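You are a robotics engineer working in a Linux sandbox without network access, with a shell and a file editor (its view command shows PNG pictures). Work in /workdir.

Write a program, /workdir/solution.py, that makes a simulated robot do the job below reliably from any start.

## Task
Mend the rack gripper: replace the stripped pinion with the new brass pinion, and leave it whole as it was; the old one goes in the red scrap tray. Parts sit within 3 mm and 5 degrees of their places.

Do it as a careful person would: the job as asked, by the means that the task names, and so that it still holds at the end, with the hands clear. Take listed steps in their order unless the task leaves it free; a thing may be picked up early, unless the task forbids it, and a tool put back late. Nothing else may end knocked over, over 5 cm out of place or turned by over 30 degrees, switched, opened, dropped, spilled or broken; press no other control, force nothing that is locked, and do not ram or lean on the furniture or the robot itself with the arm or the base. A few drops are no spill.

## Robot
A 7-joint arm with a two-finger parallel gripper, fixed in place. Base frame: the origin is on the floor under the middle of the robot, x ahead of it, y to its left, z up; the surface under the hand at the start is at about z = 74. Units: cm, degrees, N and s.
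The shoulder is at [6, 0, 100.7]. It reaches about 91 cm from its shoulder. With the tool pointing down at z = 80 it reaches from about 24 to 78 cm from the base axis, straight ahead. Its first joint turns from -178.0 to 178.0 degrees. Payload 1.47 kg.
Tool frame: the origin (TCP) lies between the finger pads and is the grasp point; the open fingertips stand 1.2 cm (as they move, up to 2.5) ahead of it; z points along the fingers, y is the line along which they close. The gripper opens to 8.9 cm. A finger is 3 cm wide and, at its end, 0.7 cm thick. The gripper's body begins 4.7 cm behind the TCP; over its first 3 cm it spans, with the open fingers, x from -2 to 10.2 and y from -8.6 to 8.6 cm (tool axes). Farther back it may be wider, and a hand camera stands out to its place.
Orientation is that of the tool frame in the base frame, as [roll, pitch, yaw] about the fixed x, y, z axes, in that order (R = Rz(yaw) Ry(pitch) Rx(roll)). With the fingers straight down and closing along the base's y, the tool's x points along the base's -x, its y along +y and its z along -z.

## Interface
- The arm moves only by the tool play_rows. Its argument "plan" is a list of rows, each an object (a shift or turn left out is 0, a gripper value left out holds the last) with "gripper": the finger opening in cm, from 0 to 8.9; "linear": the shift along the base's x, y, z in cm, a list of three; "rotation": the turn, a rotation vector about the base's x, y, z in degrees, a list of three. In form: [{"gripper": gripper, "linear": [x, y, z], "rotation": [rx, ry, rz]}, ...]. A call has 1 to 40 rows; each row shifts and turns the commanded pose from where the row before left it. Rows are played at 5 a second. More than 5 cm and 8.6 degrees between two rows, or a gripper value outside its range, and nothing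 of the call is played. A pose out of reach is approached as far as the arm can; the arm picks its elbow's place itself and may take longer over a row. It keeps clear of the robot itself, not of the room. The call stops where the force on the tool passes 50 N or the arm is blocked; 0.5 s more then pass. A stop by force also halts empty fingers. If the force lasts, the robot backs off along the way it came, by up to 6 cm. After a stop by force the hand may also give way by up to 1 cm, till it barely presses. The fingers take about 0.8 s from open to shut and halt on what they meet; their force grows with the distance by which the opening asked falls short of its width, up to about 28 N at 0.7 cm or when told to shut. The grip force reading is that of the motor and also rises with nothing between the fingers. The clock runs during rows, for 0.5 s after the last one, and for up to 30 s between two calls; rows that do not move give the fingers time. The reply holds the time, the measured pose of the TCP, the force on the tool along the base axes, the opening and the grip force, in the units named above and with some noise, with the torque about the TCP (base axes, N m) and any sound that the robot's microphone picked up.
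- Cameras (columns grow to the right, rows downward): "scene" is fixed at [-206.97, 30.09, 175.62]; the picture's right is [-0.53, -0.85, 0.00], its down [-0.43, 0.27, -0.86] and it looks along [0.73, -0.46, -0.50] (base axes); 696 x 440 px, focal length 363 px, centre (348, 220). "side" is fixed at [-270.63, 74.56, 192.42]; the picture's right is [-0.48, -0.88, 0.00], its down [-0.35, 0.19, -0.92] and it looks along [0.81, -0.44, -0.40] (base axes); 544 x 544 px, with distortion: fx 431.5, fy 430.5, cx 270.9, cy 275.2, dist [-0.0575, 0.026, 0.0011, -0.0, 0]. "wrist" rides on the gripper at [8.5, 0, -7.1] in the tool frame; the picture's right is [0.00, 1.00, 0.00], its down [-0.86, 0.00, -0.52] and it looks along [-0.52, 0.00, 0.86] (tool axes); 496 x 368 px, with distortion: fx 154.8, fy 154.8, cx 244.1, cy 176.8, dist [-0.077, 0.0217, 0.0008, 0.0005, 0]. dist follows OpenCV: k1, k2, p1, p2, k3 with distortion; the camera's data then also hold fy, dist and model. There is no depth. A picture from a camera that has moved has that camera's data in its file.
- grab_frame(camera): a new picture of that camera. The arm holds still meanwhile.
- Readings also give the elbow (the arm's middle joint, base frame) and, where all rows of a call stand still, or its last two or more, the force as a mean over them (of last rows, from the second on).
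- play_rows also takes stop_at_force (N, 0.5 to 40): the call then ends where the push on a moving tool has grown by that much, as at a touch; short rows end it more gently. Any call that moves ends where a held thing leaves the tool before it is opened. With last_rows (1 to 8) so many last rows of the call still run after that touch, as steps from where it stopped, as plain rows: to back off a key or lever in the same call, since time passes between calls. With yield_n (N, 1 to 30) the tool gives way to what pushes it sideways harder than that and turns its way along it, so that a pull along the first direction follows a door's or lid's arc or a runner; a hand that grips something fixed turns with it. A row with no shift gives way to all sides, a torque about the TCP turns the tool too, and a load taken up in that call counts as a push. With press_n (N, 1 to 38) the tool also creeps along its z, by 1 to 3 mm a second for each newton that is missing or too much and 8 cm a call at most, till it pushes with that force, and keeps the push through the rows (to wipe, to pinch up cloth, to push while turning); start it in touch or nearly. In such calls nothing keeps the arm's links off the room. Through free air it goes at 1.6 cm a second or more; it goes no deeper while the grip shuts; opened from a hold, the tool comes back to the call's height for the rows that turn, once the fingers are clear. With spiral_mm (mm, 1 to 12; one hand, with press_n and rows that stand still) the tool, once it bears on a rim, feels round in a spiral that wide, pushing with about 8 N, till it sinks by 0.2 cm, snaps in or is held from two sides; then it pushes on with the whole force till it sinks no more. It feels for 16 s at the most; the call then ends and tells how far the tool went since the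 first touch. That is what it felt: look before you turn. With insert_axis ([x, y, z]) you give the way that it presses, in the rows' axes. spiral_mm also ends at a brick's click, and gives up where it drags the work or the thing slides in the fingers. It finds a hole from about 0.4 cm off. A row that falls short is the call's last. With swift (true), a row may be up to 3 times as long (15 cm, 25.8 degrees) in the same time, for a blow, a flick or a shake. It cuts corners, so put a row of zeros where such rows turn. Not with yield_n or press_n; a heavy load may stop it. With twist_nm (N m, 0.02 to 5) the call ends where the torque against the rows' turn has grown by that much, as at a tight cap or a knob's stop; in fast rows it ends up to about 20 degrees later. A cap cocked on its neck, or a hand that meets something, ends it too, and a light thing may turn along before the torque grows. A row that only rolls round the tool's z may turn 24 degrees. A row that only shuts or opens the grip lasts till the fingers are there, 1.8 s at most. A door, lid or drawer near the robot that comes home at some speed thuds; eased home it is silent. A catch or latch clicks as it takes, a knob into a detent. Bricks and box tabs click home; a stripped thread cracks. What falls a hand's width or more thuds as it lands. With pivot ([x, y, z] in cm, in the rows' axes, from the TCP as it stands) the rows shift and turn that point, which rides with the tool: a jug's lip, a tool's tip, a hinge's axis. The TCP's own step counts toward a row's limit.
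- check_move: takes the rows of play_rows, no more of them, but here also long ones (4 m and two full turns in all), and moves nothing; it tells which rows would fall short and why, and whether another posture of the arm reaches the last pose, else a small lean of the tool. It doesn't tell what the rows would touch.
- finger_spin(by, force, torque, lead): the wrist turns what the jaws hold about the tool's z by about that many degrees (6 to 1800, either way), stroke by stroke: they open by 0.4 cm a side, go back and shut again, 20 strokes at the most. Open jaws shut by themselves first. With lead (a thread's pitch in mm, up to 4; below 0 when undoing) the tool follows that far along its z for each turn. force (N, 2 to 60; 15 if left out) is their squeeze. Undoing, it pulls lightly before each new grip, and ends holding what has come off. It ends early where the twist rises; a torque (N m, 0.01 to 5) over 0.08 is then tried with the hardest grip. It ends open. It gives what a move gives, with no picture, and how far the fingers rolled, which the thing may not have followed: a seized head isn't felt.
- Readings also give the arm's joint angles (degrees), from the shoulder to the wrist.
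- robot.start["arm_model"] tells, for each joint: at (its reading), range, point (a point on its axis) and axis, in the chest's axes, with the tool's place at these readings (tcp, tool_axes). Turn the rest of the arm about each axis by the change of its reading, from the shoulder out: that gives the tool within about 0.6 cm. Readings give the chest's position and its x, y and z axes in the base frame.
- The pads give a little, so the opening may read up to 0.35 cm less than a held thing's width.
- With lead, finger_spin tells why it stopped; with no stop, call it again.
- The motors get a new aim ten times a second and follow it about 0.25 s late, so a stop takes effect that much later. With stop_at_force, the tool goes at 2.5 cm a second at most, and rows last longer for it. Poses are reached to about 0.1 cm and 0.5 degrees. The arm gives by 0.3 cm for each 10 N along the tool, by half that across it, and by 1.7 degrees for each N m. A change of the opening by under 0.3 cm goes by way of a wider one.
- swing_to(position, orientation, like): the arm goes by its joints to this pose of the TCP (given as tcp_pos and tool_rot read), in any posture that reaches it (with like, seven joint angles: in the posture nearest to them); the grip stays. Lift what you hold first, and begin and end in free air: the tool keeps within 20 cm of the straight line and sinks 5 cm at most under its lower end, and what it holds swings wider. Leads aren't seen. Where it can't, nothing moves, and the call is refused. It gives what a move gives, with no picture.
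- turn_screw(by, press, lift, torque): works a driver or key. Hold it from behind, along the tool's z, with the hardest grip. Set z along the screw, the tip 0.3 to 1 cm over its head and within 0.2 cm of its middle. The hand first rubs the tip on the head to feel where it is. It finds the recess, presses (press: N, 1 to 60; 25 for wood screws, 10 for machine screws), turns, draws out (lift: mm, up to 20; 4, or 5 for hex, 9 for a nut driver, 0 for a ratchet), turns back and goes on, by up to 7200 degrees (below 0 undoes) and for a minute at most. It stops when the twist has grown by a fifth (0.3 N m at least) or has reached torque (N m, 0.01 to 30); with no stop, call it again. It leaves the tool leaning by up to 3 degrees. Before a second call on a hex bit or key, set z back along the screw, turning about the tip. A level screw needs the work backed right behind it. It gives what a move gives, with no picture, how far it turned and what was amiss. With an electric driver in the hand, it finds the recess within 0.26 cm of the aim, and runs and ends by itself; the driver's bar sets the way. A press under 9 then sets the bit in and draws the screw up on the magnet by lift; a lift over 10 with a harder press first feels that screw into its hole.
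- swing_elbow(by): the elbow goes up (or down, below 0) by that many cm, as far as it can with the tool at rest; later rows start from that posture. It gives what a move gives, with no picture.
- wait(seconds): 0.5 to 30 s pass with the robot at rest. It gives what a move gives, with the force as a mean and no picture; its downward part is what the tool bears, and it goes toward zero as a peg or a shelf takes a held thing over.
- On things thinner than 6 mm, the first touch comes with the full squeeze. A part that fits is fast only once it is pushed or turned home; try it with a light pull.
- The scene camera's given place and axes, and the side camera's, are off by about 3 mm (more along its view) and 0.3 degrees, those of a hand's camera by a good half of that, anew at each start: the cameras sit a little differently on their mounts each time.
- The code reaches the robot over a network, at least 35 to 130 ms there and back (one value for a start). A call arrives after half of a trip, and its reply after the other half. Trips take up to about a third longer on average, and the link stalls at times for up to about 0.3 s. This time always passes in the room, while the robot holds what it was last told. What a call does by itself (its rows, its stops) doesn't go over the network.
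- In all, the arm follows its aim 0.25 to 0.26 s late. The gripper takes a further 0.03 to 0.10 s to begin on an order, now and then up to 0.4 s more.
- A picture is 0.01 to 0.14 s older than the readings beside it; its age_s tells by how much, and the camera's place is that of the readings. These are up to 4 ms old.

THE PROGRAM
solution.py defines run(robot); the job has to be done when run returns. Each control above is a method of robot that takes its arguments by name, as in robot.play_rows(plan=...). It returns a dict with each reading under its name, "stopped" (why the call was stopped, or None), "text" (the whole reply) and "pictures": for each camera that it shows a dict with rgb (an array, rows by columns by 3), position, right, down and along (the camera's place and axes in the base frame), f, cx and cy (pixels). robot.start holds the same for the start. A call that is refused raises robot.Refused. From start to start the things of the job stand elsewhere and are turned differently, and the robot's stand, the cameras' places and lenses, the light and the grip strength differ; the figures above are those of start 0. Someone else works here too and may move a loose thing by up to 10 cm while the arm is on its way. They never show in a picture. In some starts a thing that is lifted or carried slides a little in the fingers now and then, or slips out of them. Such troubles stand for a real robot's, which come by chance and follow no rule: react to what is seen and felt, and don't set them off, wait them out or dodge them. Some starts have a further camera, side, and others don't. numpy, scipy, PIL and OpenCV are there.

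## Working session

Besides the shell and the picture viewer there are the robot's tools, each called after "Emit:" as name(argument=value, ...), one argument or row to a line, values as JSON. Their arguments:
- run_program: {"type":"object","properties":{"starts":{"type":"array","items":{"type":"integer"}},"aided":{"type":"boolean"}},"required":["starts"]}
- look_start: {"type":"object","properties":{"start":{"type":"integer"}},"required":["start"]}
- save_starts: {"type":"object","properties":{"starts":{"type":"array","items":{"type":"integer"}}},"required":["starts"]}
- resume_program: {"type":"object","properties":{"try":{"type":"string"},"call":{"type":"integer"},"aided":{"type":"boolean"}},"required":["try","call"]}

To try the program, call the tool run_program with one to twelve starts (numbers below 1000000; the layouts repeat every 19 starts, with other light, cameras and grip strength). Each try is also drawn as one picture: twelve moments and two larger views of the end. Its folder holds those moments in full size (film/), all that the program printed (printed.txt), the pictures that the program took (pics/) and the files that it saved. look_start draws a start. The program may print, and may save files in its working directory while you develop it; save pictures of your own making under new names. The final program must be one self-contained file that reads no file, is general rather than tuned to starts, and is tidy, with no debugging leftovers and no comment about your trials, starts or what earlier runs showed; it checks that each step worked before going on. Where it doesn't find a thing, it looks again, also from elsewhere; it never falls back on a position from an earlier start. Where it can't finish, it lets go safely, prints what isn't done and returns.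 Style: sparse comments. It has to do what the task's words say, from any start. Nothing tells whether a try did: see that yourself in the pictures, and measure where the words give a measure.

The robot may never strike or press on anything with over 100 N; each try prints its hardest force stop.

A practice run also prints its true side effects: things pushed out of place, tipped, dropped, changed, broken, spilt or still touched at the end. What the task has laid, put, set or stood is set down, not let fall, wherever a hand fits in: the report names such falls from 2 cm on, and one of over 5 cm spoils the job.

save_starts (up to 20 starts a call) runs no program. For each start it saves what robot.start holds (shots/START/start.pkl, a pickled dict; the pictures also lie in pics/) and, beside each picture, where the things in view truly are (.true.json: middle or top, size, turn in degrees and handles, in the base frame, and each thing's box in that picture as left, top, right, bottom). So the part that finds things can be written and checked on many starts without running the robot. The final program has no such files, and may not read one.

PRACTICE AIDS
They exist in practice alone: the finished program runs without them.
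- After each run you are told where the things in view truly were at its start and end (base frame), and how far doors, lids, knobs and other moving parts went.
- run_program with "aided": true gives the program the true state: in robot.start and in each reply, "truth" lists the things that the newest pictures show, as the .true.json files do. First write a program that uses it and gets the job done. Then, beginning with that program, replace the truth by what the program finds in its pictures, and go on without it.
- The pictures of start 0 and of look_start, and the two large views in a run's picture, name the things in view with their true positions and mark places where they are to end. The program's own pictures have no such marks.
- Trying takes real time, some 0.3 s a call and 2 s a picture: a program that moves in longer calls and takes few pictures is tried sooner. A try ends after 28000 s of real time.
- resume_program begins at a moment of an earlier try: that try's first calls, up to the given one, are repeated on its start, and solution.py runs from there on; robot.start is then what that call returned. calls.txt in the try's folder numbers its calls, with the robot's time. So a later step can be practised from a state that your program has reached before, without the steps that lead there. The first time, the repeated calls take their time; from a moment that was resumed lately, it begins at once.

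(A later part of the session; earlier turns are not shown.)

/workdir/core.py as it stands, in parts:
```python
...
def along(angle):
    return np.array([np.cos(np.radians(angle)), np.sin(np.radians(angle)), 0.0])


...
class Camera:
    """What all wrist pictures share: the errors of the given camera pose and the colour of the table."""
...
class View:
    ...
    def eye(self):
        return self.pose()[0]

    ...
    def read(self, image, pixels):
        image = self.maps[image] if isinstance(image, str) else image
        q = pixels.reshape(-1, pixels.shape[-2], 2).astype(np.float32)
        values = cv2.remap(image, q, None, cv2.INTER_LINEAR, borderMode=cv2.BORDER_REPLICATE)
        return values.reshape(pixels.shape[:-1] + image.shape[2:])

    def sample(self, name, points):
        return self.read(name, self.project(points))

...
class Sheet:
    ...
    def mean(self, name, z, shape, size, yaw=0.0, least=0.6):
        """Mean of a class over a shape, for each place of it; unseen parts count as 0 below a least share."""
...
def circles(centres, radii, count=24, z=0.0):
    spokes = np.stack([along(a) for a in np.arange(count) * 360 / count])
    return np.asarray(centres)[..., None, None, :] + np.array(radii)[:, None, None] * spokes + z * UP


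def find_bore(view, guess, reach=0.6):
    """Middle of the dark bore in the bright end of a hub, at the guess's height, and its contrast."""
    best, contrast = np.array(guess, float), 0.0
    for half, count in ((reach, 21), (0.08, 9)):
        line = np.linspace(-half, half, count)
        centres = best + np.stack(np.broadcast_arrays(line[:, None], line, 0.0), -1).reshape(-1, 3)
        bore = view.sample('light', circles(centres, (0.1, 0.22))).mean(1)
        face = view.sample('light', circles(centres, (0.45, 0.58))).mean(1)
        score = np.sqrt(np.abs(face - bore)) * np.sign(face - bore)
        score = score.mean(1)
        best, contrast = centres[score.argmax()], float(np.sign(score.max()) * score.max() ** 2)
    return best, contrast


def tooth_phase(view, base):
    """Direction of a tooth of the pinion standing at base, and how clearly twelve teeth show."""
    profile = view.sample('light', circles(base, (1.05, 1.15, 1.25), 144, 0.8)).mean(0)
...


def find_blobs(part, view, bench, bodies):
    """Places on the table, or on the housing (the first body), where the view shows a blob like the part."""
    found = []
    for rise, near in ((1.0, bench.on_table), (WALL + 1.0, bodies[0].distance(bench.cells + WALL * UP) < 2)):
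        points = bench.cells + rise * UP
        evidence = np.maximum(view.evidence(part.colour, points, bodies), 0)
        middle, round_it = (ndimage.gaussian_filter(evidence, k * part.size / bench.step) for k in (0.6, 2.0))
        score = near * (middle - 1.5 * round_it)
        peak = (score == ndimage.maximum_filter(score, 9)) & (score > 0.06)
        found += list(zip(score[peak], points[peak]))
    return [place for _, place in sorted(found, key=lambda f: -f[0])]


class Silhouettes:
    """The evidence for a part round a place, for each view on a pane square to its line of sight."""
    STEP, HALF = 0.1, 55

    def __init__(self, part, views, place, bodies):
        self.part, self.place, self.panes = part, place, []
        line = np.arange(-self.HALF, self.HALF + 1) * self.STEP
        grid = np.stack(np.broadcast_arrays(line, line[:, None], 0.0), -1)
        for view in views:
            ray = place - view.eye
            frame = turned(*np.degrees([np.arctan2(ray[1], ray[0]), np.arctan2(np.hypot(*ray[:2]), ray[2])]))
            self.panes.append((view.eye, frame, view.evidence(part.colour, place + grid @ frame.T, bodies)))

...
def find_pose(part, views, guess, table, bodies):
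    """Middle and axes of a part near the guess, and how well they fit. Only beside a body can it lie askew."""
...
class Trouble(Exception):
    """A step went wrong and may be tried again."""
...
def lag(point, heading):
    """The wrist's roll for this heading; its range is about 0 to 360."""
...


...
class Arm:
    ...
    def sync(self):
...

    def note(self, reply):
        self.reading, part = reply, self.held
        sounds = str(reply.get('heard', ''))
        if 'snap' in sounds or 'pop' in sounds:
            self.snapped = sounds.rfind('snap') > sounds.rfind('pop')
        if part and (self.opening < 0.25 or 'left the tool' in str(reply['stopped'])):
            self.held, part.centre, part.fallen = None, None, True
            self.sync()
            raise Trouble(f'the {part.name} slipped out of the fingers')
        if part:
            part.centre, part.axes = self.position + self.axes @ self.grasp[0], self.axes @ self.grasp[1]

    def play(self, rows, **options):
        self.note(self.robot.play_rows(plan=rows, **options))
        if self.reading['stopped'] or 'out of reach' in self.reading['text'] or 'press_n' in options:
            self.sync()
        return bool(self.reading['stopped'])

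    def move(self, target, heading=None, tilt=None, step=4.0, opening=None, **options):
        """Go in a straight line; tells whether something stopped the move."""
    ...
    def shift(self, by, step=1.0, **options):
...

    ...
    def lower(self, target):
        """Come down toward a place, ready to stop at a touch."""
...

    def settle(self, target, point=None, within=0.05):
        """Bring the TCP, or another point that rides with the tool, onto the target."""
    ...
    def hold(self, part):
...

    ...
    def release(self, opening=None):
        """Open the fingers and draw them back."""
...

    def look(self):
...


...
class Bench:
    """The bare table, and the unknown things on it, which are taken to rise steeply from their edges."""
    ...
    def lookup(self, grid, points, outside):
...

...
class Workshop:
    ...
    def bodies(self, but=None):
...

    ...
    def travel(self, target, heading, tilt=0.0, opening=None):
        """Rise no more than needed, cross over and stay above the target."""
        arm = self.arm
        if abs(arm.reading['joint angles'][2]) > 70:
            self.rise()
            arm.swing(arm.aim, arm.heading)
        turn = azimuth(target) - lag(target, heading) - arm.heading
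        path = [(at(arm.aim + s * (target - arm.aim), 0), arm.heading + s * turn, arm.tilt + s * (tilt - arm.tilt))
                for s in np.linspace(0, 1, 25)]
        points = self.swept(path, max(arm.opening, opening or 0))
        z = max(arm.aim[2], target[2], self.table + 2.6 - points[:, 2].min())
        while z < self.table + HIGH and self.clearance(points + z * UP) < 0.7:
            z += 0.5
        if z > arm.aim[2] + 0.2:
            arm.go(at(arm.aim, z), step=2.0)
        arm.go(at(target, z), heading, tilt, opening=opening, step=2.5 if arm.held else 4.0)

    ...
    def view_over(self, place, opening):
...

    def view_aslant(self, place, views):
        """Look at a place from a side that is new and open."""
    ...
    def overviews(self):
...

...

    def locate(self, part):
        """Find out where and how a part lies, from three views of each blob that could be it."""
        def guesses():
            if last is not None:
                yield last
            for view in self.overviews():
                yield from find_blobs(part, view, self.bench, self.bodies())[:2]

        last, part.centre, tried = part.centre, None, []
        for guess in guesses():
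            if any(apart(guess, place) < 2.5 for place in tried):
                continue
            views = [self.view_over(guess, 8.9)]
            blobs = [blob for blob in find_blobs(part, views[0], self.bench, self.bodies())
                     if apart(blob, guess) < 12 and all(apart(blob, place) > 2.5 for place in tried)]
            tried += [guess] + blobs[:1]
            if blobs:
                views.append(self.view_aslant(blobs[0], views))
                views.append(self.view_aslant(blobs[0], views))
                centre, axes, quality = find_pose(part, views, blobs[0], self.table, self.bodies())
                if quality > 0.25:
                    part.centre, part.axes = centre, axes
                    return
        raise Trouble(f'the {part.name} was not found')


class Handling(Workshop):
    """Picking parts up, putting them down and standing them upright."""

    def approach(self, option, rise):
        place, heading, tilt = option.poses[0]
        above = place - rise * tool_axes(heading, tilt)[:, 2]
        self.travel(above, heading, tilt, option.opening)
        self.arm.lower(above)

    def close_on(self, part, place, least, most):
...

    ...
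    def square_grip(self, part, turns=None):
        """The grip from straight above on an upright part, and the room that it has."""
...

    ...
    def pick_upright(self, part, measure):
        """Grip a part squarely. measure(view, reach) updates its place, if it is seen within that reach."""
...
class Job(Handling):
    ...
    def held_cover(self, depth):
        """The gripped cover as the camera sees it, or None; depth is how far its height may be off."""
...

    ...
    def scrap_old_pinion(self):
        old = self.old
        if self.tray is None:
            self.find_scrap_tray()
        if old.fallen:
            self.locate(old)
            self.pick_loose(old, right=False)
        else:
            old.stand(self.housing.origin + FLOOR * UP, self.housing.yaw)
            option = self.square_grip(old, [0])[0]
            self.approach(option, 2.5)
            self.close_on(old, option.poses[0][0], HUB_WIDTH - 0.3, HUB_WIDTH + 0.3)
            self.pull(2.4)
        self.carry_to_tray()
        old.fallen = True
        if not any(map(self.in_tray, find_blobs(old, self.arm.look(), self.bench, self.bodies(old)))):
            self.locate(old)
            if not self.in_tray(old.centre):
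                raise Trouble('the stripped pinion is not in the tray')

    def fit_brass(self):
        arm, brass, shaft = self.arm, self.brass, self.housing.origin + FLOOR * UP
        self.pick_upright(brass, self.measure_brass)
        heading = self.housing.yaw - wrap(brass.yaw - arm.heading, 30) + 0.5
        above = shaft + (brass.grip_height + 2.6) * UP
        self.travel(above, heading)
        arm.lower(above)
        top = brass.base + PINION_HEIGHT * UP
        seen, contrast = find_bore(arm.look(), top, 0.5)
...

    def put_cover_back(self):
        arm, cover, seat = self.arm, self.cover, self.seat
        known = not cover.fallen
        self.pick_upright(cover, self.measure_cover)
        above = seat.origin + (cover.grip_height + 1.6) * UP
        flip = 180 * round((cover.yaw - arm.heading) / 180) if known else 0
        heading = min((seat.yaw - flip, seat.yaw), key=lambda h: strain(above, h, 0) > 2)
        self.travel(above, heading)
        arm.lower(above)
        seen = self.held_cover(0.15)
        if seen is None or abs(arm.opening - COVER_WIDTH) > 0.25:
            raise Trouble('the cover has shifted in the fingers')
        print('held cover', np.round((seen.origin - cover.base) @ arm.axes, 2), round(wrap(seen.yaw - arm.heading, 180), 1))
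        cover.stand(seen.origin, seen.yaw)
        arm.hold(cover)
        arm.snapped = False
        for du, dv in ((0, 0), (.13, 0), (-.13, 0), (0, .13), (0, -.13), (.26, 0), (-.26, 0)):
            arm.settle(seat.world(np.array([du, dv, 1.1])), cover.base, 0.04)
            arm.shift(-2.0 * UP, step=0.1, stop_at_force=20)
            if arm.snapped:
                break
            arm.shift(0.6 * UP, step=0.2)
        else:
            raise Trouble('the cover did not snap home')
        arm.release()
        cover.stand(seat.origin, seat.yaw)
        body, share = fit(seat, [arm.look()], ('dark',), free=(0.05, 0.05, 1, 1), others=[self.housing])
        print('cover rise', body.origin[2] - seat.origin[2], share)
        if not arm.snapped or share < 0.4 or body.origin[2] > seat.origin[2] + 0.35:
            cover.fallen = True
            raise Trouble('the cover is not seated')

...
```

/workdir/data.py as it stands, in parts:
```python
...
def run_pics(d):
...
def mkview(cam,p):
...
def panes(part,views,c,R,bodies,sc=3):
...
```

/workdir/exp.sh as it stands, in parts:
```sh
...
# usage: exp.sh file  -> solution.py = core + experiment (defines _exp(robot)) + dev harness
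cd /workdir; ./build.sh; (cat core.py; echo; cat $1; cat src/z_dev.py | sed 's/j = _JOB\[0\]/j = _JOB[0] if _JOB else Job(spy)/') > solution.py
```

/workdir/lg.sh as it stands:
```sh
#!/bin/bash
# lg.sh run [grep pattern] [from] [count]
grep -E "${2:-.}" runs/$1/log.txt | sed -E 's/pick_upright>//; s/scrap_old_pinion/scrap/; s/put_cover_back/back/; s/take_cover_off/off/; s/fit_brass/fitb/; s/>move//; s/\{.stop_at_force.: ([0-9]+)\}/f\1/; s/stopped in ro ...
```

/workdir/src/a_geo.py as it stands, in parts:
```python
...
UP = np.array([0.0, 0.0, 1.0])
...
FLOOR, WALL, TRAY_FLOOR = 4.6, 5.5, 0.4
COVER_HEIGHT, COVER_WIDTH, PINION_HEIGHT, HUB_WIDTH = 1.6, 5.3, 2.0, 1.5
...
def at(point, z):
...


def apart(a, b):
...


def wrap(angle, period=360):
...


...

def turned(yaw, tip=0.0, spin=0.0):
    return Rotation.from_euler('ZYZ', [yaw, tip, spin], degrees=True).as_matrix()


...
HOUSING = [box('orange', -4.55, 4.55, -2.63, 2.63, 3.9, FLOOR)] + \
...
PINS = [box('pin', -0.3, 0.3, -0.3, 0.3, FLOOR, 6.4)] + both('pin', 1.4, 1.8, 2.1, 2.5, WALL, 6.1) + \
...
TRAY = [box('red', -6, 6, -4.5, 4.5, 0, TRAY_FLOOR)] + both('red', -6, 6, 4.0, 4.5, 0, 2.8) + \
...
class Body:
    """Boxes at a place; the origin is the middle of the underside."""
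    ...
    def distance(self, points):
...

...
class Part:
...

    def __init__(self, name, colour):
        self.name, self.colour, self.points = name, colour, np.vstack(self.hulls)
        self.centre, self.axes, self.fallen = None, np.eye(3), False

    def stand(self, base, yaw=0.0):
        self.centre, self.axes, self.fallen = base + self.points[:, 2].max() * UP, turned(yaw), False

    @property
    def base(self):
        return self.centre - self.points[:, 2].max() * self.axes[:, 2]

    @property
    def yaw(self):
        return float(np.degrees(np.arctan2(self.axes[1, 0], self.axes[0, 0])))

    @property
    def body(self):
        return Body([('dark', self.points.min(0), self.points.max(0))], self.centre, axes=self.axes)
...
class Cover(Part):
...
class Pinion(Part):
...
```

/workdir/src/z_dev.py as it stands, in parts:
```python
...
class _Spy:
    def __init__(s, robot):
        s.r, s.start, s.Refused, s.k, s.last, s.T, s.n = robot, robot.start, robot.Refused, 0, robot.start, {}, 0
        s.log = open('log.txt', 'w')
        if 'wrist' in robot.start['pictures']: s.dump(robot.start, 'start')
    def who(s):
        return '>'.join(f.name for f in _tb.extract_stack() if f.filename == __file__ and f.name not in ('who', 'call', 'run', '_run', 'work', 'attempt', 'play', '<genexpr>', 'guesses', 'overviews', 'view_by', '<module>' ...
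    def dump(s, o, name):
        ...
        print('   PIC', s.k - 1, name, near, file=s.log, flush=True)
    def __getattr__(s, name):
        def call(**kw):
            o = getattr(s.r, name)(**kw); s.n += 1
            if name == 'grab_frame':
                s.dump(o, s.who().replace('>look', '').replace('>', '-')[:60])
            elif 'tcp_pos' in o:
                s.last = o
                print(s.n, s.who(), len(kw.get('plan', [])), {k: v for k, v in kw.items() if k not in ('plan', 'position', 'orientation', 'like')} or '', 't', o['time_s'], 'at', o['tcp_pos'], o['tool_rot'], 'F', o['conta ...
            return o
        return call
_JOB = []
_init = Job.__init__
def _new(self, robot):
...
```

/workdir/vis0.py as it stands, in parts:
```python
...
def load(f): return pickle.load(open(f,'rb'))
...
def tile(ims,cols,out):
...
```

```bash
cd /workdir && cp -r src src_v2 && python3 - <<'E'
import re
def sub(f,a,b):
    s=open(f).read(); assert s.count(a)==1,(f,a,s.count(a)); open(f,'w').write(s.replace(a,b))
def between(f,a,b,new):
    s=open(f).read(); i=s.index(a); j=s.index(b,i) if b else len(s); open(f,'w').write(s[:i]+new+s[j:])
sub('src/a_geo.py',"self.centre, self.axes, self.fallen = None, np.eye(3), False","self.centre, self.axes, self.fallen, self.last = None, np.eye(3), False, None")
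sub('src/a_geo.py',"""    @property
    def base(self):
        return self.centre - self.points""","""    def lose(self):
        self.last = self.last if self.centre is None else self.centre
        self.centre, self.fallen = None, True

    @property
    def base(self):
        return self.centre - self.points""")
sub('src/a_geo.py',"""def turned(yaw""","""def level_grid(centre, half, step):
    line = np.arange(-round(half / step), round(half / step) + 1) * step
    return centre + np.stack(np.broadcast_arrays(line, line[:, None], 0.0), -1)


def turned(yaw""")
between('src/c_find.py','def find_blobs','class Silhouettes','''def find_blobs(part, view, bench, bodies, near):
    """Places on the table, or on the housing (the first body), where the view shows a blob like the part.

    The clearest and nearest come first."""
    found, housing = [], bodies[0]
    for rise, half, step in ((1.0, 45, 0.4), (WALL + 0.7, 9, 0.15)):
        points = level_grid(housing.origin + rise * UP, half, step)
        borne = bench.lookup(bench.on_table, points, 0) if rise < WALL else housing.distance(points) < 2
        evidence = np.maximum(view.evidence(part.colour, points, bodies), 0)
        middle, round_it = (ndimage.gaussian_filter(evidence, k * part.size / step) for k in (0.6, 2.0))
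        score = borne * (middle - 1.5 * round_it) * (np.hypot(points[..., 0], points[..., 1]) < 82)
        peak = (score == ndimage.maximum_filter(score, int(4 / step))) & (score > 0.06)
        found += list(zip(score[peak], points[peak]))
    return [place for _, place in sorted(found, key=lambda f: -f[0] / (1 + (apart(f[1], near) / 15) ** 2))]


''')
sub('src/c_find.py',"""        line = np.arange(-self.HALF, self.HALF + 1) * self.STEP
        grid = np.stack(np.broadcast_arrays(line, line[:, None], 0.0), -1)
""","""        grid = level_grid(np.zeros(3), self.HALF * self.STEP, self.STEP)
""")
sub('src/c_find.py',"""    for half, count in ((reach, 21), (0.08, 9)):
        line = np.linspace(-half, half, count)
        centres = best + np.stack(np.broadcast_arrays(line[:, None], line, 0.0), -1).reshape(-1, 3)
""","""    for half, step in ((reach, reach / 10), (0.08, 0.02)):
        centres = level_grid(best, half, step).reshape(-1, 3)
""")
sub('src/d_arm.py',"""        if part and (self.opening < 0.25 or 'left the tool' in str(reply['stopped'])):
            self.held, part.centre, part.fallen = None, None, True
            self.sync()
            raise Trouble(f'the {part.name} slipped out of the fingers')
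        if part:
            part.centre, part.axes = self.position + self.axes @ self.grasp[0], self.axes @ self.grasp[1]
""","""        if part:
            part.centre, part.axes = self.position + self.axes @ self.grasp[0], self.axes @ self.grasp[1]
            if self.opening < 0.25 or 'left the tool' in str(reply['stopped']):
                self.held = None
                part.lose()
                self.sync()
                raise Trouble(f'the {part.name} slipped out of the fingers')
""")
f='src/e_job.py'
sub(f,"z = max(arm.aim[2], target[2], self.table + 2.6 - points[:, 2].min())","z = max(target[2], self.table + 2.6 - points[:, 2].min())")
between(f,'    def locate(self','class Handling','''    def examine(self, part, guess, tried):
        """Look at the blobs round a guess from three sides; tells whether one of them is the part."""
        above = self.view_over(guess, 8.9)
        blobs = [blob for blob in find_blobs(part, above, self.bench, self.bodies(), guess)
                 if apart(blob, guess) < 12 and all(apart(blob, place) > 2 for place in tried)]
        for blob in blobs[:2]:
            tried.append(blob)
            views = [above]
            for _ in range(2):
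                views.append(self.view_aslant(blob, views))
            centre, axes, quality = find_pose(part, views, blob, self.table, self.bodies())
            if quality > 0.25:
                part.centre, part.axes = centre, axes
                return True
        return False

    def locate(self, part):
        """Find out where and how a part lies, beginning where it last was."""
        def guesses():
            if part.last is not None:
                yield at(part.last, self.table + (WALL if apart(part.last, self.housing.origin) < 6 else 1))
            for view in self.overviews():
                near = self.housing.origin if part.last is None else part.last
                yield from find_blobs(part, view, self.bench, self.bodies(), near)[:2]

        part.lose()
        tried = []
        for guess in guesses():
            if all(apart(guess, place) > 2 for place in tried):
                try:
                    if self.examine(part, guess, tried):
                        return
                except Trouble:
                    tried.append(guess)
        raise Trouble(f'the {part.name} was not found')


''')
sub(f,"option = self.square_grip(old, [0])[0]","option = self.square_grip(old, [-30, 30])[0]")
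sub(f,"find_blobs(old, self.arm.look(), self.bench, self.bodies(old))))","find_blobs(old, self.arm.look(), self.bench, self.bodies(old), old.centre)))")
between(f,'    def fit_brass(self','    def put_cover_back','''    def seat_brass(self, shaft):
        """Put the held pinion on the shaft and ease its teeth in between those of the racks."""
        arm, brass = self.arm, self.brass
        above = shaft + (brass.grip_height + 2.6) * UP
        heading = self.housing.yaw - wrap(brass.yaw - arm.heading, 30) + 0.5
        heading += min((-30, 30), key=lambda turn: abs(lag(above, heading + turn) - 180))
        self.travel(above, heading)
        arm.lower(above)
        top = brass.base + PINION_HEIGHT * UP
        seen, contrast = find_bore(arm.look(), top, 0.5)
        if abs(arm.opening - HUB_WIDTH) > 0.25 or contrast > 0.4 and apart(seen, top) > 0.45:
            raise Trouble('the brass pinion has shifted in the fingers')
        if contrast > 0.4:
            brass.centre += seen - top
            arm.hold(brass)

        def height():
            return brass.base[2] - shaft[2]

        arm.settle(shaft + 2.3 * UP, brass.base)
        arm.shift(-2.7 * UP, step=0.1, stop_at_force=10)
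        if height() > 1.25:
            arm.play([{}] * 5, press_n=8, spiral_mm=4)
        for turn in (-3, 4, -8, 9, -13, 14, 0):
            if not 0.45 < height() < 1.25:
                break
            arm.shift(0.25 * UP + 0.03 * at(arm.force, 0))
            arm.move(arm.aim, heading + turn, 0)
            arm.shift(-1.4 * UP, step=0.1, stop_at_force=10)
        if height() > 0.45:
            raise Trouble('the brass pinion did not go onto the shaft')
        arm.release()

    def fit_brass(self):
        arm, brass, shaft = self.arm, self.brass, self.housing.origin + FLOOR * UP
        self.pick_upright(brass, self.measure_brass)
        self.seat_brass(shaft)
        for left in (2, 1, 0):
            view = arm.look()
            (phase, seated), (_, riding) = (
                max((tooth_phase(view, shaft + (rise + off) * UP) for off in (-0.1, 0, 0.1)), key=lambda p: p[1])
                for rise in (0, 0.9))
            brass.stand(shaft, phase)
            print('  teeth %.1f seated %.2f riding %.2f' % (wrap(phase - self.housing.yaw, 30), seated, riding))
            if riding > seated + 0.1 or view.sample('yellow', circles(shaft, [0.55], z=PINION_HEIGHT)).mean() < 0.5:
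                brass.fallen = True
                raise Trouble('the brass pinion is not seated')
            # A pinion that went in askew has moved the jaws: turn it back.
            skew = wrap(phase - self.housing.yaw, 30)
            if abs(skew) < 3.5 or seated < 0.4 or not left:
                return
            self.close_on(brass, shaft + brass.grip_height * UP, HUB_WIDTH - 0.3, HUB_WIDTH + 0.3)
            arm.move(arm.aim, arm.heading - skew, 0, twist_nm=0.3)
            arm.release()

''')
sub(f,"seen = self.held_cover(0.15)","seen = self.held_cover(1.0)")
sub(f,"print('held cover'","print('  held cover'")
sub(f,"print('cover rise', body.origin[2] - seat.origin[2], share)","print('  cover rise %.2f %.2f' % (body.origin[2] - seat.origin[2], share))")
E
./build.sh && cat > t8.py <<'E'
from data import *
import core,time,pickle
from core import *
d='runs/018_start30'
P=run_pics(d); cam=Camera(); V=[None]+[mkview(cam,p) for p in P[1:]]
cam.mount=P[-1]['mount']
S=pickle.load(open(d+'/state.pk','rb')); B=Bench.__new__(Bench); B.__dict__.update(S['bench'])
H=Body(HOUSING+PINS,*S['housing']); TR=Body(TRAY,*S['tray'])
cov=Cover('c','dark'); cov.stand(np.array([38.0,35.7,74.05]),135)
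old=Pinion('o','steel')
t=time.time()
bl=find_blobs(old,V[13],B,[H,TR,cov.body],H.origin); print(np.round(bl,1),time.time()-t)
E
python3 t8.py
```

```text
[[41.1 48.9 80.3]
 [54.4 48.6 75.1]
 [19.6 34.2 75.1]
 [30.4 24.2 75.1]
 [46.8 60.6 75.1]
 [-0.4 55.  75.1]] 1.0423696041107178
```

```bash
cd /workdir && python3 - <<'E'
def sub(f,a,b):
    s=open(f).read(); assert s.count(a)==1,(f,a,s.count(a)); open(f,'w').write(s.replace(a,b))
f='src/z_dev.py'
sub(f,"""            o = getattr(s.r, name)(**kw); s.n += 1
""","""            o = s.drop(kw) if name == 'play_rows' and s.due() else getattr(s.r, name)(**kw); s.n += 1
""")
sub(f,"""    def __getattr__(s, name):""","""    def due(s):
        part = _JOB[0].arm.held
        if not part or not s.who().endswith('travel>go>move') or _DROPS.get(part.name[:3], 0) <= 0: return False
        if s.rng.random() > 0.55: return False
        _DROPS[part.name[:3]] -= 1
        return True
    def drop(s, kw):
        g, plan = s.rng, kw['plan']; k = int(g.integers(0, len(plan) + 1)); w = s.last['gripper_width']
        if k: s.r.play_rows(plan=plan[:k]); s.n += 1
        a = g.random() * 360; up = g.choice([0, 1.5, 3]); rot = (along(a) * g.choice([0, 4, 7]) * (up > 0)).tolist(); side = along(g.random() * 360) * 0.3
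        rows = [{'linear': [0, 0, up / 2]}] * 2 + [{'rotation': rot}] * 4 + [{'linear': side.tolist(), 'gripper': w + 0.8}] * 3 + [{}] * 2 + [{'rotation': [-x for x in rot], 'linear': [0, 0, 0.8]}] * 4
        s.r.play_rows(plan=rows); s.n += 1
        o = s.r.play_rows(plan=[{'gripper': 0.0}])
        print('  TEST DROP', _JOB[0].arm.held.name, 'at', o['tcp_pos'], 'up', up, 'rot %.0f' % (4 * np.linalg.norm(rot)))
        return o
    def __getattr__(s, name):""")
sub(f,"        s.log = open(","        s.rng = np.random.default_rng(int(robot.start['pictures']['scene']['rgb'].sum()) % 100000)\n        s.log = open(")
sub(f,"_JOB = []","_JOB = []\n_DROPS = {}")
sub(f,"'who', 'call',","'who', 'due', '_w', 'call',")
E
cat > build.sh <<'E'
#!/bin/bash
cd /workdir; cat src/[a-y]_*.py > core.py
if [ "$1" = dev ]; then cat core.py src/z_dev.py | sed "s/^_DROPS = {}/_DROPS = dict($2)/" > solution.py; elif [ "$1" = final ]; then cp core.py solution.py; fi
E
./build.sh dev
```

```text
(no output)
```

Emit:
run_program(
  starts=[30,31,34,32],
  aided=true,
)

```text
start 30: the program ran to its end; ended at 454 s after 291 calls; force stops 0; side effects: none; picture: runs/019_start30/film.png
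truly, at the start (base frame, cm): brass pinion middle [32.1, 45.5, 75.0], turned -170.0 degrees; gear cover middle [40.9, 49.4, 80.3], turned -45.0 degrees; red scrap tray top [24.6, 60.0, 74.4], turned -45.0 degrees; red lead middle [66.2, 8.2, 74.3]; black gripper jaw middle [45.0, 46.2, 80.4], slid to 0.0 (shut 0.0, open 2.0)
truly, at the end (base frame, cm): brass pinion middle [40.9, 49.4, 79.6], turned 104.0 degrees; gear cover middle [38.0, 35.7, 74.8], turned -45.0 degrees; red scrap tray top [24.6, 60.0, 74.4], turned -45.0 degrees; black gripper jaw middle [45.0, 46.2, 80.4], slid to 0.0 (shut 0.0, open 2.0); grey gripper jaw middle [36.7, 52.5, 80.4], slid to -0.0 (shut 0.0, open 2.0); gripper leaflet middle [51.7, 70.4, 87.3], turned -59.0 degrees; red scrap tray middle [24.6, 60.0, 75.4], turned -45.0 degrees; red plug middle [71.8, 17.5, 74.6], turned -45.0 degrees
truly, parts that move: black gripper jaw slides from 0 (shut) to 20 (open) mm: 0 at the start, 0 to 0 on the way, 0 at the end; grey gripper jaw slides from 0 (shut) to 20 (open) mm: 0 at the start, 0 to 0 on the way, -0 at the end
Trying to fit the brass pinion: the brass pinion slipped out of the fingers.
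  pose brass pic 19 [32.  45.4 74.9] tilt 0 q 0.63 | true ([32.1, 45.4, 75.0], 0)
Trying to fit the brass pinion: the brass pinion slipped out of the fingers.
  pose brass pic 25 [39.6 51.2 75.2] tilt 90 q -0.24 | true ([32.3, 45.7, 75.0], 0)
  pose brass pic 27 [42.6 46.8 79.2] tilt 97 q 0.16 | true ([32.3, 45.7, 75.0], 0)
Trying to fit the brass pinion: the brass pinion was not found.
  pose brass pic 37 [32.3 45.7 74.9] tilt 0 q 0.68 | true ([32.3, 45.7, 75.0], 0)
  teeth -3.8 seated 0.79 riding 0.63
Trying to fit the brass pinion: the brass pinion is not seated.
  pose brass pic 44 [41.  49.5 78.6] tilt 83 q 0.39 | true ([40.9, 49.3, 79.6], 0)
Trying to fit the brass pinion: the fingers cannot get at the brass pinion.
  pose brass pic 47 [40.8 49.4 78.9] tilt 108 q 0.17 | true ([40.9, 49.3, 79.6], 0)
Trying to fit the brass pinion: the brass pinion was not found.
  pose brass pic 60 [40.9 49.5 78.6] tilt 91 q 0.36 | true ([40.9, 49.3, 79.6], 0)
Trying to fit the brass pinion: the fingers cannot get at the brass pinion.
  pose brass pic 63 [41.2 49.3 78.8] tilt 68 q 0.18 | true ([40.9, 49.3, 79.6], 0)
Trying to fit the brass pinion: the brass pinion was not found.
  pose brass pic 78 [40.9 49.5 79.7] tilt 14 q 0.37 | true ([40.9, 49.3, 79.6], 0)
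Trying to fit the brass pinion: the brass pinion slipped out of the fingers.
  pose brass pic 81 [40.6 49.5 78.8] tilt 122 q 0.13 | true ([40.9, 49.4, 79.6], 0)
Trying to fit the brass pinion: the brass pinion was not found.
Stopped (the brass pinion was not found). Not done: fit the brass pinion, put the cover back.
calls 291 pics 93 cpu 89 t 453.7 housing [40.87 49.36 73.95] 315.0 seat [40.9  49.33 79.45]

start 31: the program ran to its end; ended at 407 s after 183 calls; force stops 0; side effects: none; picture: runs/019_start31/film.png
truly, at the start (base frame, cm): brass pinion middle [25.6, 49.9, 75.0], turned -175.0 degrees; gear cover middle [26.7, 63.5, 80.3], turned -45.0 degrees; red scrap tray top [10.5, 74.1, 74.4], turned -45.0 degrees; grey gripper jaw middle [22.6, 66.7, 80.4], slid to 0.0 (shut 0.0, open 2.0); black gripper jaw middle [30.9, 60.3, 80.4], slid to 0.0 (shut 0.0, open 2.0)
truly, at the end (base frame, cm): brass pinion middle [26.7, 63.5, 79.6], turned -12.0 degrees; gear cover middle [16.3, 56.0, 74.8], turned -45.0 degrees; stripped pinion middle [10.1, 74.4, 75.4], turned -24.0 degrees; red scrap tray top [10.5, 74.2, 74.4], turned -45.0 degrees; black gripper jaw middle [30.4, 60.8, 80.4], slid to 0.65 (shut 0.0, open 2.0); grey gripper jaw middle [23.0, 66.2, 80.4], slid to 0.65 (shut 0.0, open 2.0); red scrap tray middle [10.5, 74.2, 75.4], turned -45.0 degrees; gripper leaflet middle [39.0, 91.4, 87.3], turned -38.0 degrees
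truly, parts that move: grey gripper jaw slides from 0 (shut) to 20 (open) mm: 0 at the start, 0 to 6.5 on the way, 6.5 at the end; black gripper jaw slides from 0 (shut) to 20 (open) mm: 0 at the start, 0 to 6.5 on the way, 6.5 at the end
  teeth 1.2 seated 0.81 riding 0.50
Trying to fit the brass pinion: the brass pinion is not seated.
  pose brass pic 19 [26.6 63.7 79.6] tilt 93 q 0.37 | true ([26.7, 63.5, 79.6], 0)
Trying to fit the brass pinion: the fingers cannot get at the brass pinion.
  pose brass pic 22 [26.5 64.  79.5] tilt 29 q 0.38 | true ([26.7, 63.5, 79.6], 0)
Trying to fit the brass pinion: the fingers cannot get at the brass pinion.
  pose brass pic 25 [26.7 63.7 79.6] tilt 3 q 0.32 | true ([26.7, 63.5, 79.6], 0)
  pose brass pic 28 [34.2 48.3 75. ] tilt 0 q 0.70 | true ([34.3, 48.3, 75.0], 0)
  teeth -1.1 seated 0.78 riding 0.55
Trying to fit the brass pinion: the brass pinion is not seated.
  pose brass pic 35 [26.5 63.6 79.8] tilt 91 q 0.35 | true ([26.7, 63.5, 79.6], 0)
Trying to fit the brass pinion: the brass pinion slipped out of the fingers.
  pose brass pic 38 [26.5 63.8 79.4] tilt 77 q 0.35 | true ([26.7, 63.5, 79.6], 0)
Trying to fit the brass pinion: the fingers cannot get at the brass pinion.
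  pose brass pic 41 [26.5 63.8 79.6] tilt 74 q 0.36 | true ([26.7, 63.5, 79.6], 0)
Trying to fit the brass pinion: the fingers cannot get at the brass pinion.
  pose brass pic 44 [27.  63.4 79.3] tilt 69 q 0.38 | true ([26.7, 63.5, 79.6], 0)
Trying to fit the brass pinion: the fingers cannot get at the brass pinion.
  pose brass pic 47 [27.  63.3 79.6] tilt 77 q 0.28 | true ([26.7, 63.5, 79.6], 0)
Trying to fit the brass pinion: the fingers cannot get at the brass pinion.
  pose brass pic 50 [26.5 63.8 79.5] tilt 70 q 0.36 | true ([26.7, 63.5, 79.6], 0)
Trying to fit the brass pinion: the fingers cannot get at the brass pinion.
Stopped (the fingers cannot get at the brass pinion). Not done: fit the brass pinion, put the cover back.
calls 183 pics 51 cpu 113 t 407.4 housing [26.72 63.5  74.04] 314.9 seat [26.76 63.44 79.54]

start 34: the program ran to its end; ended at 493 s after 238 calls; force stops 0; side effects: none; picture: runs/019_start34/film.png
truly, at the start (base frame, cm): brass pinion middle [54.5, 6.5, 75.0], turned 10.0 degrees; gear cover middle [48.8, 11.0, 80.3], turned -90.0 degrees; red scrap tray top [44.8, 30.0, 74.4], turned -90.0 degrees; black gripper jaw middle [49.5, 5.8, 80.4], slid to 0.0 (shut 0.0, open 2.0); grey gripper jaw middle [48.1, 16.2, 80.4], slid to 0.0 (shut 0.0, open 2.0); gripper leaflet middle [68.7, 19.4, 87.3], turned -91.0 degrees; red scrap tray middle [44.8, 30.0, 75.4], turned -90.0 degrees
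truly, at the end (base frame, cm): brass pinion middle [48.8, 11.0, 79.6], turned -1.0 degrees; gear cover middle [36.7, 11.0, 74.8], turned -90.0 degrees; stripped pinion middle [44.8, 30.3, 75.4], turned -59.0 degrees; red scrap tray top [44.8, 30.0, 74.4], turned -90.0 degrees; black gripper jaw middle [49.5, 5.8, 80.4], slid to 0.0 (shut 0.0, open 2.0); grey gripper jaw middle [48.1, 16.2, 80.4], slid to 0.0 (shut 0.0, open 2.0); gripper leaflet middle [68.7, 19.4, 87.3], turned -91.0 degrees; red scrap tray middle [44.8, 30.0, 75.4], turned -90.0 degrees
truly, parts that move: black gripper jaw slides from 0 (shut) to 20 (open) mm: 0 at the start, 0 to 0 on the way, 0 at the end; grey gripper jaw slides from 0 (shut) to 20 (open) mm: 0 at the start, 0 to 0 on the way, 0 at the end
Trying to fit the brass pinion: the brass pinion does not stand free where it was.
  pose brass pic 16 [54.5  6.5 75. ] tilt 0 q 0.69 | true ([54.5, 6.5, 75.0], 0)
  pose brass pic 19 [44.4 -4.1 75. ] tilt 0 q 0.61 | true ([44.4, -4.0, 75.0], 0)
  teeth 0.8 seated 0.81 riding 0.47
Trying to fit the brass pinion: the brass pinion is not seated.
  pose brass pic 26 [48.8 11.  79.1] tilt 20 q 0.32 | true ([48.8, 11.0, 79.6], 0)
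  pose brass pic 29 [42.8 -4.1 75. ] tilt 0 q 0.41 | true ([42.7, -4.1, 75.0], 0)
  teeth 0.7 seated 0.82 riding 0.59
Trying to fit the brass pinion: the brass pinion is not seated.
  pose brass pic 36 [48.6 11.1 79.3] tilt 57 q 0.33 | true ([48.8, 11.0, 79.6], 0)
Trying to fit the brass pinion: the fingers cannot get at the brass pinion.
  pose brass pic 39 [49.1 10.8 79.5] tilt 67 q 0.26 | true ([48.8, 11.0, 79.6], 0)
Trying to fit the brass pinion: the fingers cannot get at the brass pinion.
  pose brass pic 42 [48.8 11.  79.3] tilt 12 q 0.32 | true ([48.8, 11.0, 79.6], 0)
  pose brass pic 45 [42.8 -3.8 75. ] tilt 0 q 0.47 | true ([42.8, -3.8, 75.0], 0)
  teeth -1.3 seated 0.84 riding 0.56
Trying to fit the brass pinion: the brass pinion is not seated.
  pose brass pic 52 [48.9 11.  78.8] tilt 92 q 0.35 | true ([48.8, 11.0, 79.6], 0)
Trying to fit the brass pinion: the fingers cannot get at the brass pinion.
  pose brass pic 55 [49.  11.1 79.3] tilt 131 q 0.27 | true ([48.8, 11.0, 79.6], 0)
Trying to fit the brass pinion: the fingers cannot get at the brass pinion.
  pose brass pic 58 [48.8 11.1 78.7] tilt 91 q 0.35 | true ([48.8, 11.0, 79.6], 0)
Trying to fit the brass pinion: the fingers cannot get at the brass pinion.
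  pose brass pic 61 [48.9 11.5 79.7] tilt 28 q 0.31 | true ([48.8, 11.0, 79.6], 0)
Trying to fit the brass pinion: the fingers cannot get at the brass pinion.
Stopped (the fingers cannot get at the brass pinion). Not done: fit the brass pinion, put the cover back.
calls 238 pics 62 cpu 136 t 492.7 housing [48.79 11.   74.05] 270.0 seat [48.8  10.98 79.55]

start 32: the program ran to its end; ended at 512 s after 279 calls; force stops 0; side effects: none; picture: runs/019_start32/film.png
truly, at the start (base frame, cm): brass pinion middle [35.7, 43.4, 75.0], turned -84.0 degrees; gear cover middle [19.7, 56.4, 80.3], turned -45.0 degrees; red scrap tray top [14.7, 44.5, 74.4], turned -29.0 degrees; red scrap tray middle [14.7, 44.5, 75.4], turned -29.0 degrees; grey gripper jaw middle [15.5, 59.6, 80.4], slid to 0.0 (shut 0.0, open 2.0); black gripper jaw middle [23.8, 53.3, 80.4], slid to 0.0 (shut 0.0, open 2.0)
truly, at the end (base frame, cm): brass pinion middle [19.6, 56.4, 80.3], turned 37.0 degrees; gear cover middle [-0.8, 49.9, 74.8], turned -48.0 degrees; red scrap tray top [14.8, 44.5, 74.4], turned -29.0 degrees; grey gripper jaw middle [15.8, 59.4, 80.4], slid to 0.36 (shut 0.0, open 2.0); black gripper jaw middle [23.8, 53.3, 80.4], slid to 0.08 (shut 0.0, open 2.0); red scrap tray middle [14.8, 44.5, 75.4], turned -29.0 degrees; gripper leaflet middle [30.9, 75.8, 87.3], turned -37.0 degrees
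truly, parts that move: grey gripper jaw slides from 0 (shut) to 20 (open) mm: 0 at the start, 0 to 3.6 on the way, 3.6 at the end; black gripper jaw slides from 0 (shut) to 20 (open) mm: 0 at the start, 0 to 3.4 on the way, 0.8 at the end
Trying to take the cover off: the cover slipped out of the fingers.
  pose cover pic 13 [-0.7 49.9 74.7] tilt 0 q 0.81 | true ([-0.8, 49.9, 74.8], 0)
  teeth -3.6 seated 0.79 riding 0.54
Trying to fit the brass pinion: the brass pinion is not seated.
  pose brass pic 22 [19.6 56.4 78.7] tilt 168 q 0.50 | true ([19.7, 56.5, 79.6], 0)
Trying to fit the brass pinion: the fingers cannot get at the brass pinion.
  pose brass pic 25 [19.9 56.3 79.7] tilt 115 q 0.50 | true ([19.7, 56.5, 79.6], 0)
Trying to fit the brass pinion: the brass pinion slipped out of the fingers.
  pose brass pic 28 [19.6 56.4 80.4] tilt 18 q 0.50 | true ([19.6, 56.4, 80.4], 4)
Trying to fit the brass pinion: the brass pinion slipped out of the fingers.
  pose brass pic 31 [ 8.2 64.  74.9] tilt 0 q 0.77 | true ([8.2, 64.0, 75.0], 0)
  teeth 12.9 seated 0.76 riding 0.25
Trying to fit the brass pinion: the brass pinion is not seated.
  pose brass pic 38 [19.6 56.5 78.6] tilt 175 q 0.44 | true ([19.7, 56.4, 79.6], 0)
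Trying to fit the brass pinion: the fingers cannot get at the brass pinion.
  pose brass pic 41 [19.8 56.5 79.9] tilt 16 q 0.45 | true ([19.7, 56.4, 79.6], 0)
  pose brass pic 44 [ 4.2 66.7 74.9] tilt 0 q 0.60 | true ([4.2, 66.7, 75.0], 0)
  teeth -11.6 seated 0.78 riding 0.43
Trying to fit the brass pinion: the brass pinion is not seated.
  pose brass pic 51 [19.6 56.4 78.6] tilt 161 q 0.45 | true ([19.6, 56.4, 79.6], 0)
Trying to fit the brass pinion: the fingers cannot get at the brass pinion.
  pose brass pic 54 [20.  56.2 79.5] tilt 115 q 0.50 | true ([19.6, 56.4, 79.6], 0)
Trying to fit the brass pinion: the brass pinion slipped out of the fingers.
  pose brass pic 57 [19.7 56.6 79.6] tilt 19 q 0.36 | true ([19.6, 56.5, 79.6], 0)
Trying to fit the brass pinion: the brass pinion slipped out of the fingers.
Stopped (the brass pinion slipped out of the fingers). Not done: fit the brass pinion, put the cover back.
calls 279 pics 58 cpu 109 t 512.1 housing [19.66 56.43 73.93] 315.1 seat [19.74 56.37 79.43]
```

```bash
cd /workdir && cat > poses.py <<'E'
from data import *
import core,time,pickle,sys
from core import *
def loadpose(f):
    D=pickle.load(open(f,'rb')); d=os.path.dirname(f)
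    cam=Camera(); cam.wood=D['wood']; cam.balanced=True
    pics=D['pics']
    V=[mkview(cam,load(glob.glob(f'{d}/{i:02d}_*.pkl')[0])) for i in pics]
    cam.mount=D['mount']; cam.drift=D['drift']
    bodies=[Body(b,o,axes=a) for b,o,a in D['bodies']]
    for b in bodies: b.yaw=float(np.degrees(np.arctan2(b.axes[1,0],b.axes[0,0])))
    part={'cover':Cover('cover','dark'),'brass pinion':Pinion('brass pinion','brass'),'stripped pinion':Pinion('stripped pinion','steel')}[D['name']]
    return D,V,bodies,part
if __name__=='__main__':
    ims=[]
    for f in sys.argv[1:]:
        D,V,bodies,part=loadpose(f)
        ims+=panes(part,V,D['c'],D['R'],bodies,sc=2)
    tile(ims,6,'tmp/a.png')
E
python3 poses.py runs/019_start30/pose_44.pk runs/019_start31/pose_19.pk runs/019_start34/pose_26.pk runs/019_start32/pose_22.pk runs/019_start32/pose_25.pk; cat runs/019_start30/log.txt | grep -n "PIC 2[0-9]" | cut -c1-150
```

```text
80:   PIC 20 fit_brass-pick_upright-view_over []
83:   PIC 21 fit_brass-pick_upright [('brass pinion', [-0.05, -0.14, 4.7], -173.0, 0)]
92:   PIC 22 fit_brass-pick_upright-stand_up-locate-overview []
94:   PIC 23 fit_brass-pick_upright-stand_up-locate-examine-view_over []
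96:   PIC 24 fit_brass-pick_upright-stand_up-locate-examine-view_aslant []
98:   PIC 25 fit_brass-pick_upright-stand_up-locate-examine-view_aslant []
100:   PIC 26 fit_brass-pick_upright-stand_up-locate-examine-view_aslant []
102:   PIC 27 fit_brass-pick_upright-stand_up-locate-examine-view_aslant []
106:   PIC 28 fit_brass-pick_upright-stand_up-locate-overview []
108:   PIC 29 fit_brass-pick_upright-stand_up-locate-overview []
```

View /workdir/tmp/a.png

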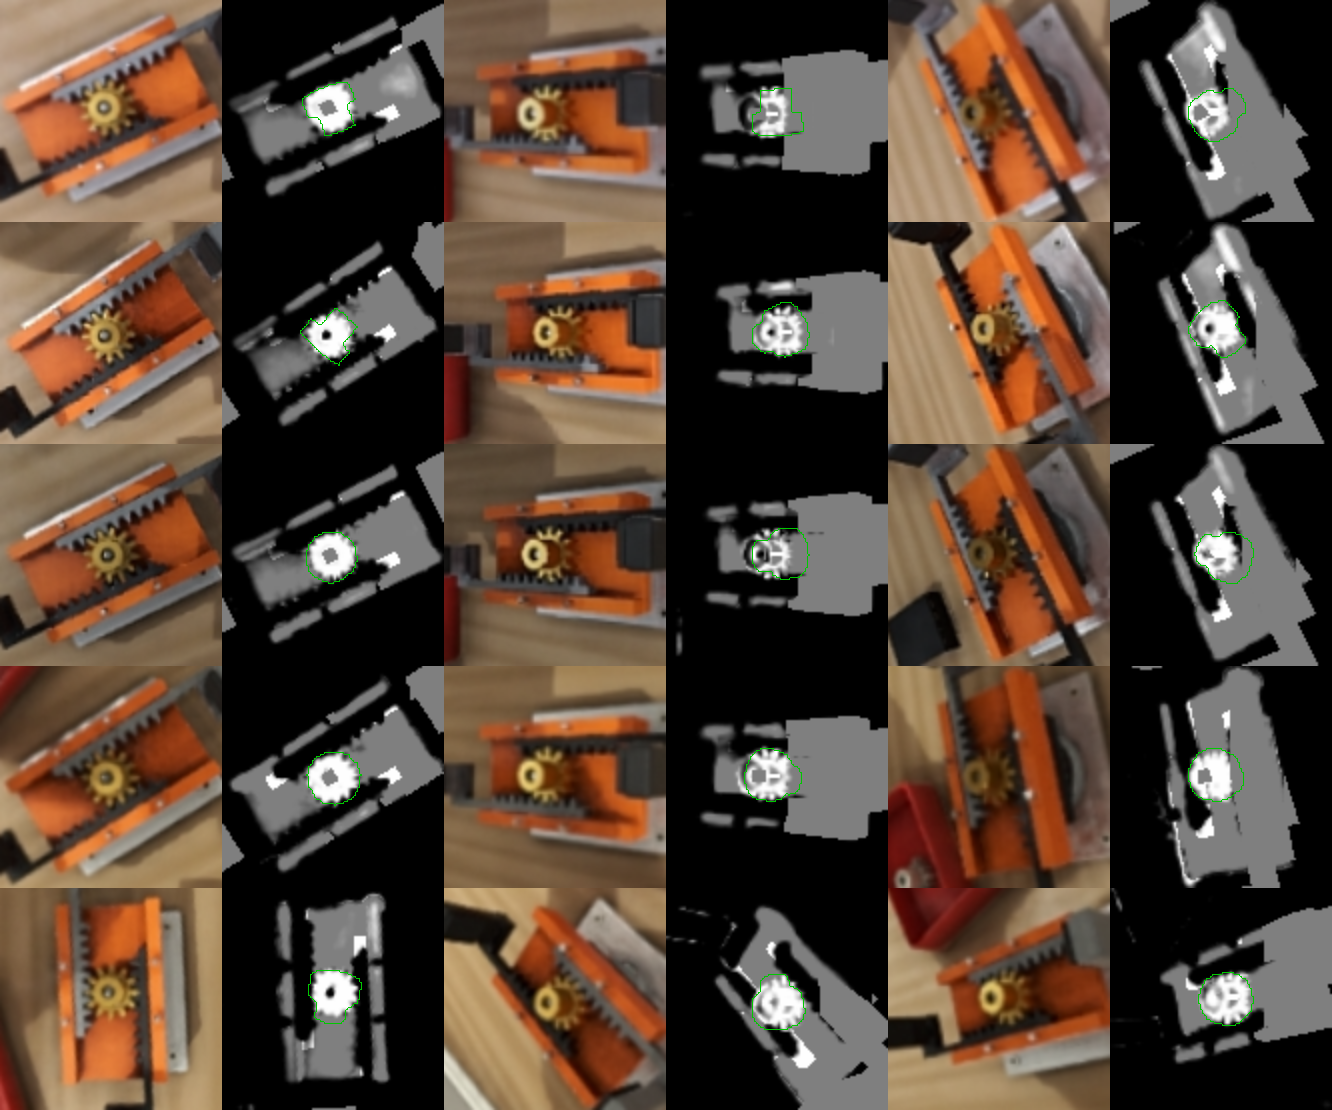

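```bash
cd /workdir && ./lg.sh 019_start30 . 58 36 | cut -c1-190
```

```text
57 fitb>view_over>travel>go 6  t 92.4 at [37.66,43.95,86.63] [179.8,-0.1,165.1] F [-0.6,0.7,-0.4] w 2.79 J [19,25,39,108,-19,54,-98]   
   PIC 15 fitb-pick_upright-view_over []
59 fitb>approach>travel>go 4  t 94.1 at [31.99,45.74,80.93] [179.9,0.1,-169.1] F [0.5,-0.7,0.7] w 2.79 J [22,30,42,114,-27,46,-112]   
60 fitb>approach>lower 4 f5 t 96.2 at [32.05,45.46,79.46] [-180.0,-0.1,-169.1] F [-0.4,0.0,0.2] w 2.79 J [22,31,41,114,-29,45,-111]   
   PIC 16 fitb-pick_upright [('brass pinion',[-0.06,0.03,4.46],-170.0,0)]
62 fitb>close_on>lower 4 f5 t 97.7 at [32.1,45.45,77.68] [-180.0,0.0,-169.1] F [0.0,-0.4,0.1] w 2.79 J [23,33,39,114,-30,43,-110]   
63 fitb>close_on>settle>shift 1  t 98.4 at [32.11,45.45,77.6] [-180.0,0.0,-169.1] F [0.5,-0.6,0.3] w 2.79 J [23,33,39,114,-31,43,-110]   
64 fitb>close_on>settle>shift 1  t 99.2 at [32.22,45.58,77.63] [-180.0,0.0,-169.1] F [0.4,-0.4,-0.5] w 2.79 J [24,34,39,114,-31,43,-110]   
65 fitb>close_on>settle>shift 1  t 100.0 at [32.21,45.55,77.48] [-180.0,0.0,-169.1] F [1.0,-0.5,0.1] w 2.79 J [24,34,39,114,-31,43,-110]   
66 fitb>close_on>settle>shift 1  t 100.7 at [32.21,45.55,77.49] [-180.0,-0.1,-169.1] F [-1.0,0.6,-0.3] w 2.79 J [24,34,39,114,-31,43,-110]   
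67 fitb>close_on>settle>shift 1  t 101.5 at [32.12,45.5,77.5] [-180.0,0.0,-169.1] F [0.1,0.0,0.8] w 2.79 J [24,34,39,114,-31,43,-110]   
68 fitb>close_on>grip 1  t 102.6 at [32.13,45.5,77.5] [-180.0,0.0,-169.1] F [1.0,-0.7,-0.5] w 1.46 J [24,34,39,114,-31,43,-110]   
69 fitb>seat_brass>travel>go 4  t 104.5 at [31.91,45.44,84.62] [-180.0,0.0,-169.1] F [-0.1,0.8,0.0] w 0.0 J [19,26,45,113,-23,50,-115] STOP4 the held thing left th
70 fitb>stand_up>locate>examine>view_over>travel>go 2  t 105.5 at [31.85,45.45,87.0] [179.9,0.0,-169.1] F [0.6,0.3,-0.5] w 0.0 J [18,23,47,112,-21,53,-116]   
71 fitb>stand_up>locate>examine>view_over>travel>go 2  t 106.5 at [37.66,45.24,87.12] [179.9,-0.1,175.7] F [-0.9,0.1,0.2] w 7.89 J [19,27,41,105,-21,56,-106]   
   PIC 17 fitb-pick_upright-stand_up-locate-examine-view_over []
73 fitb>stand_up>locate>examine>view_aslant>travel>go 30  t 113.7 at [34.04,42.15,82.93] [-180.0,0.1,-60.0] F [-0.8,-0.2,-0.9] w 8.9 J [51,18,6,119,-2,44,118]   
   PIC 18 fitb-pick_upright-stand_up-locate-examine-view_aslant []
75 fitb>stand_up>locate>examine>view_aslant>travel>go 14  t 117.3 at [34.83,48.37,83.07] [179.7,-0.1,45.1] F [-0.1,0.4,0.5] w 8.9 J [40,29,22,104,-14,50,23]   
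   PIC 19 fitb-pick_upright-stand_up-locate-examine-view_aslant []
77 fitb>view_over>travel>go 3  t 120.0 at [34.82,48.24,87.15] [179.8,-0.1,44.9] F [-0.6,-0.1,-0.1] w 8.9 J [39,25,23,103,-12,55,22]   
78 fitb>view_over>travel>go 3  t 121.3 at [27.5,41.09,87.15] [179.8,-0.2,45.0] F [0.5,0.3,0.0] w 2.92 J [36,7,26,127,-4,47,21]   
   PIC 20 fitb-pick_upright-view_over []
80 fitb>approach>travel>go 18  t 125.8 at [32.07,45.53,79.71] [180.0,-0.2,-172.9] F [0.1,-1.2,0.3] w 2.92 J [22,31,40,114,-28,45,-108]   
81 fitb>approach>lower 1 f5 t 126.5 at [32.05,45.53,79.7] [180.0,-0.2,-172.9] F [-0.2,-0.4,0.1] w 2.92 J [22,31,40,114,-28,45,-108]   
   PIC 21 fitb-pick_upright [('brass pinion',[-0.05,-0.14,4.7],-173.0,0)]
83 fitb>close_on>lower 4 f5 t 128.0 at [32.26,45.61,77.94] [180.0,-0.2,-172.9] F [0.6,-0.1,-0.2] w 2.92 J [24,33,39,114,-30,43,-107]   
84 fitb>close_on>settle>shift 1  t 128.7 at [32.12,45.38,77.47] [180.0,-0.2,-172.9] F [0.3,-0.6,-0.5] w 2.92 J [24,33,39,114,-30,43,-106]   
85 fitb>close_on>grip 1  t 129.7 at [32.12,45.38,77.47] [180.0,-0.2,-172.9] F [0.2,0.6,0.5] w 1.49 J [24,33,39,114,-30,42,-106]   
86 fitb>seat_brass>travel>go 4  t 131.1 at [32.1,45.51,84.88] [179.9,0.0,-173.0] F [-1.2,-0.3,0.8] w 0.0 J [19,25,45,113,-23,51,-111]   
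87 fitb>stand_up>locate>examine>view_over>travel>go 2  t 131.9 at [32.08,45.53,84.85] [179.9,-0.1,-173.0] F [0.7,-0.7,0.2] w 0.0 J [19,25,45,113,-23,51,-111] STOP1 the held thing left th
88 fitb>stand_up>locate>overview>rise 1  t 132.6 at [31.97,45.48,87.85] [179.9,0.0,-173.1] F [-0.5,-0.6,-0.4] w 0.0 J [18,22,47,112,-20,54,-113]   
89 fitb>stand_up>locate>overview>rise>go 5  t 134.2 at [32.03,45.55,104.25] [179.9,0.0,-173.0] F [-1.1,-0.3,-1.0] w 0.0 J [15,13,51,94,-10,78,-119]   
90 fitb>stand_up>locate>overview>go 9  t 136.5 at [40.04,38.98,104.07] [180.0,-20.1,124.7] F [-0.4,0.1,-1.1] w 0.0 J [2,6,41,102,17,72,-87]   
   PIC 22 fitb-pick_upright-stand_up-locate-overview []
92 fitb>stand_up>locate>examine>view_over>travel>go 4  t 138.5 at [45.9,41.91,91.88] [-179.7,-0.1,124.8] F [0.1,0.5,0.8] w 8.88 J [18,27,34,94,-16,64,-68]   
```

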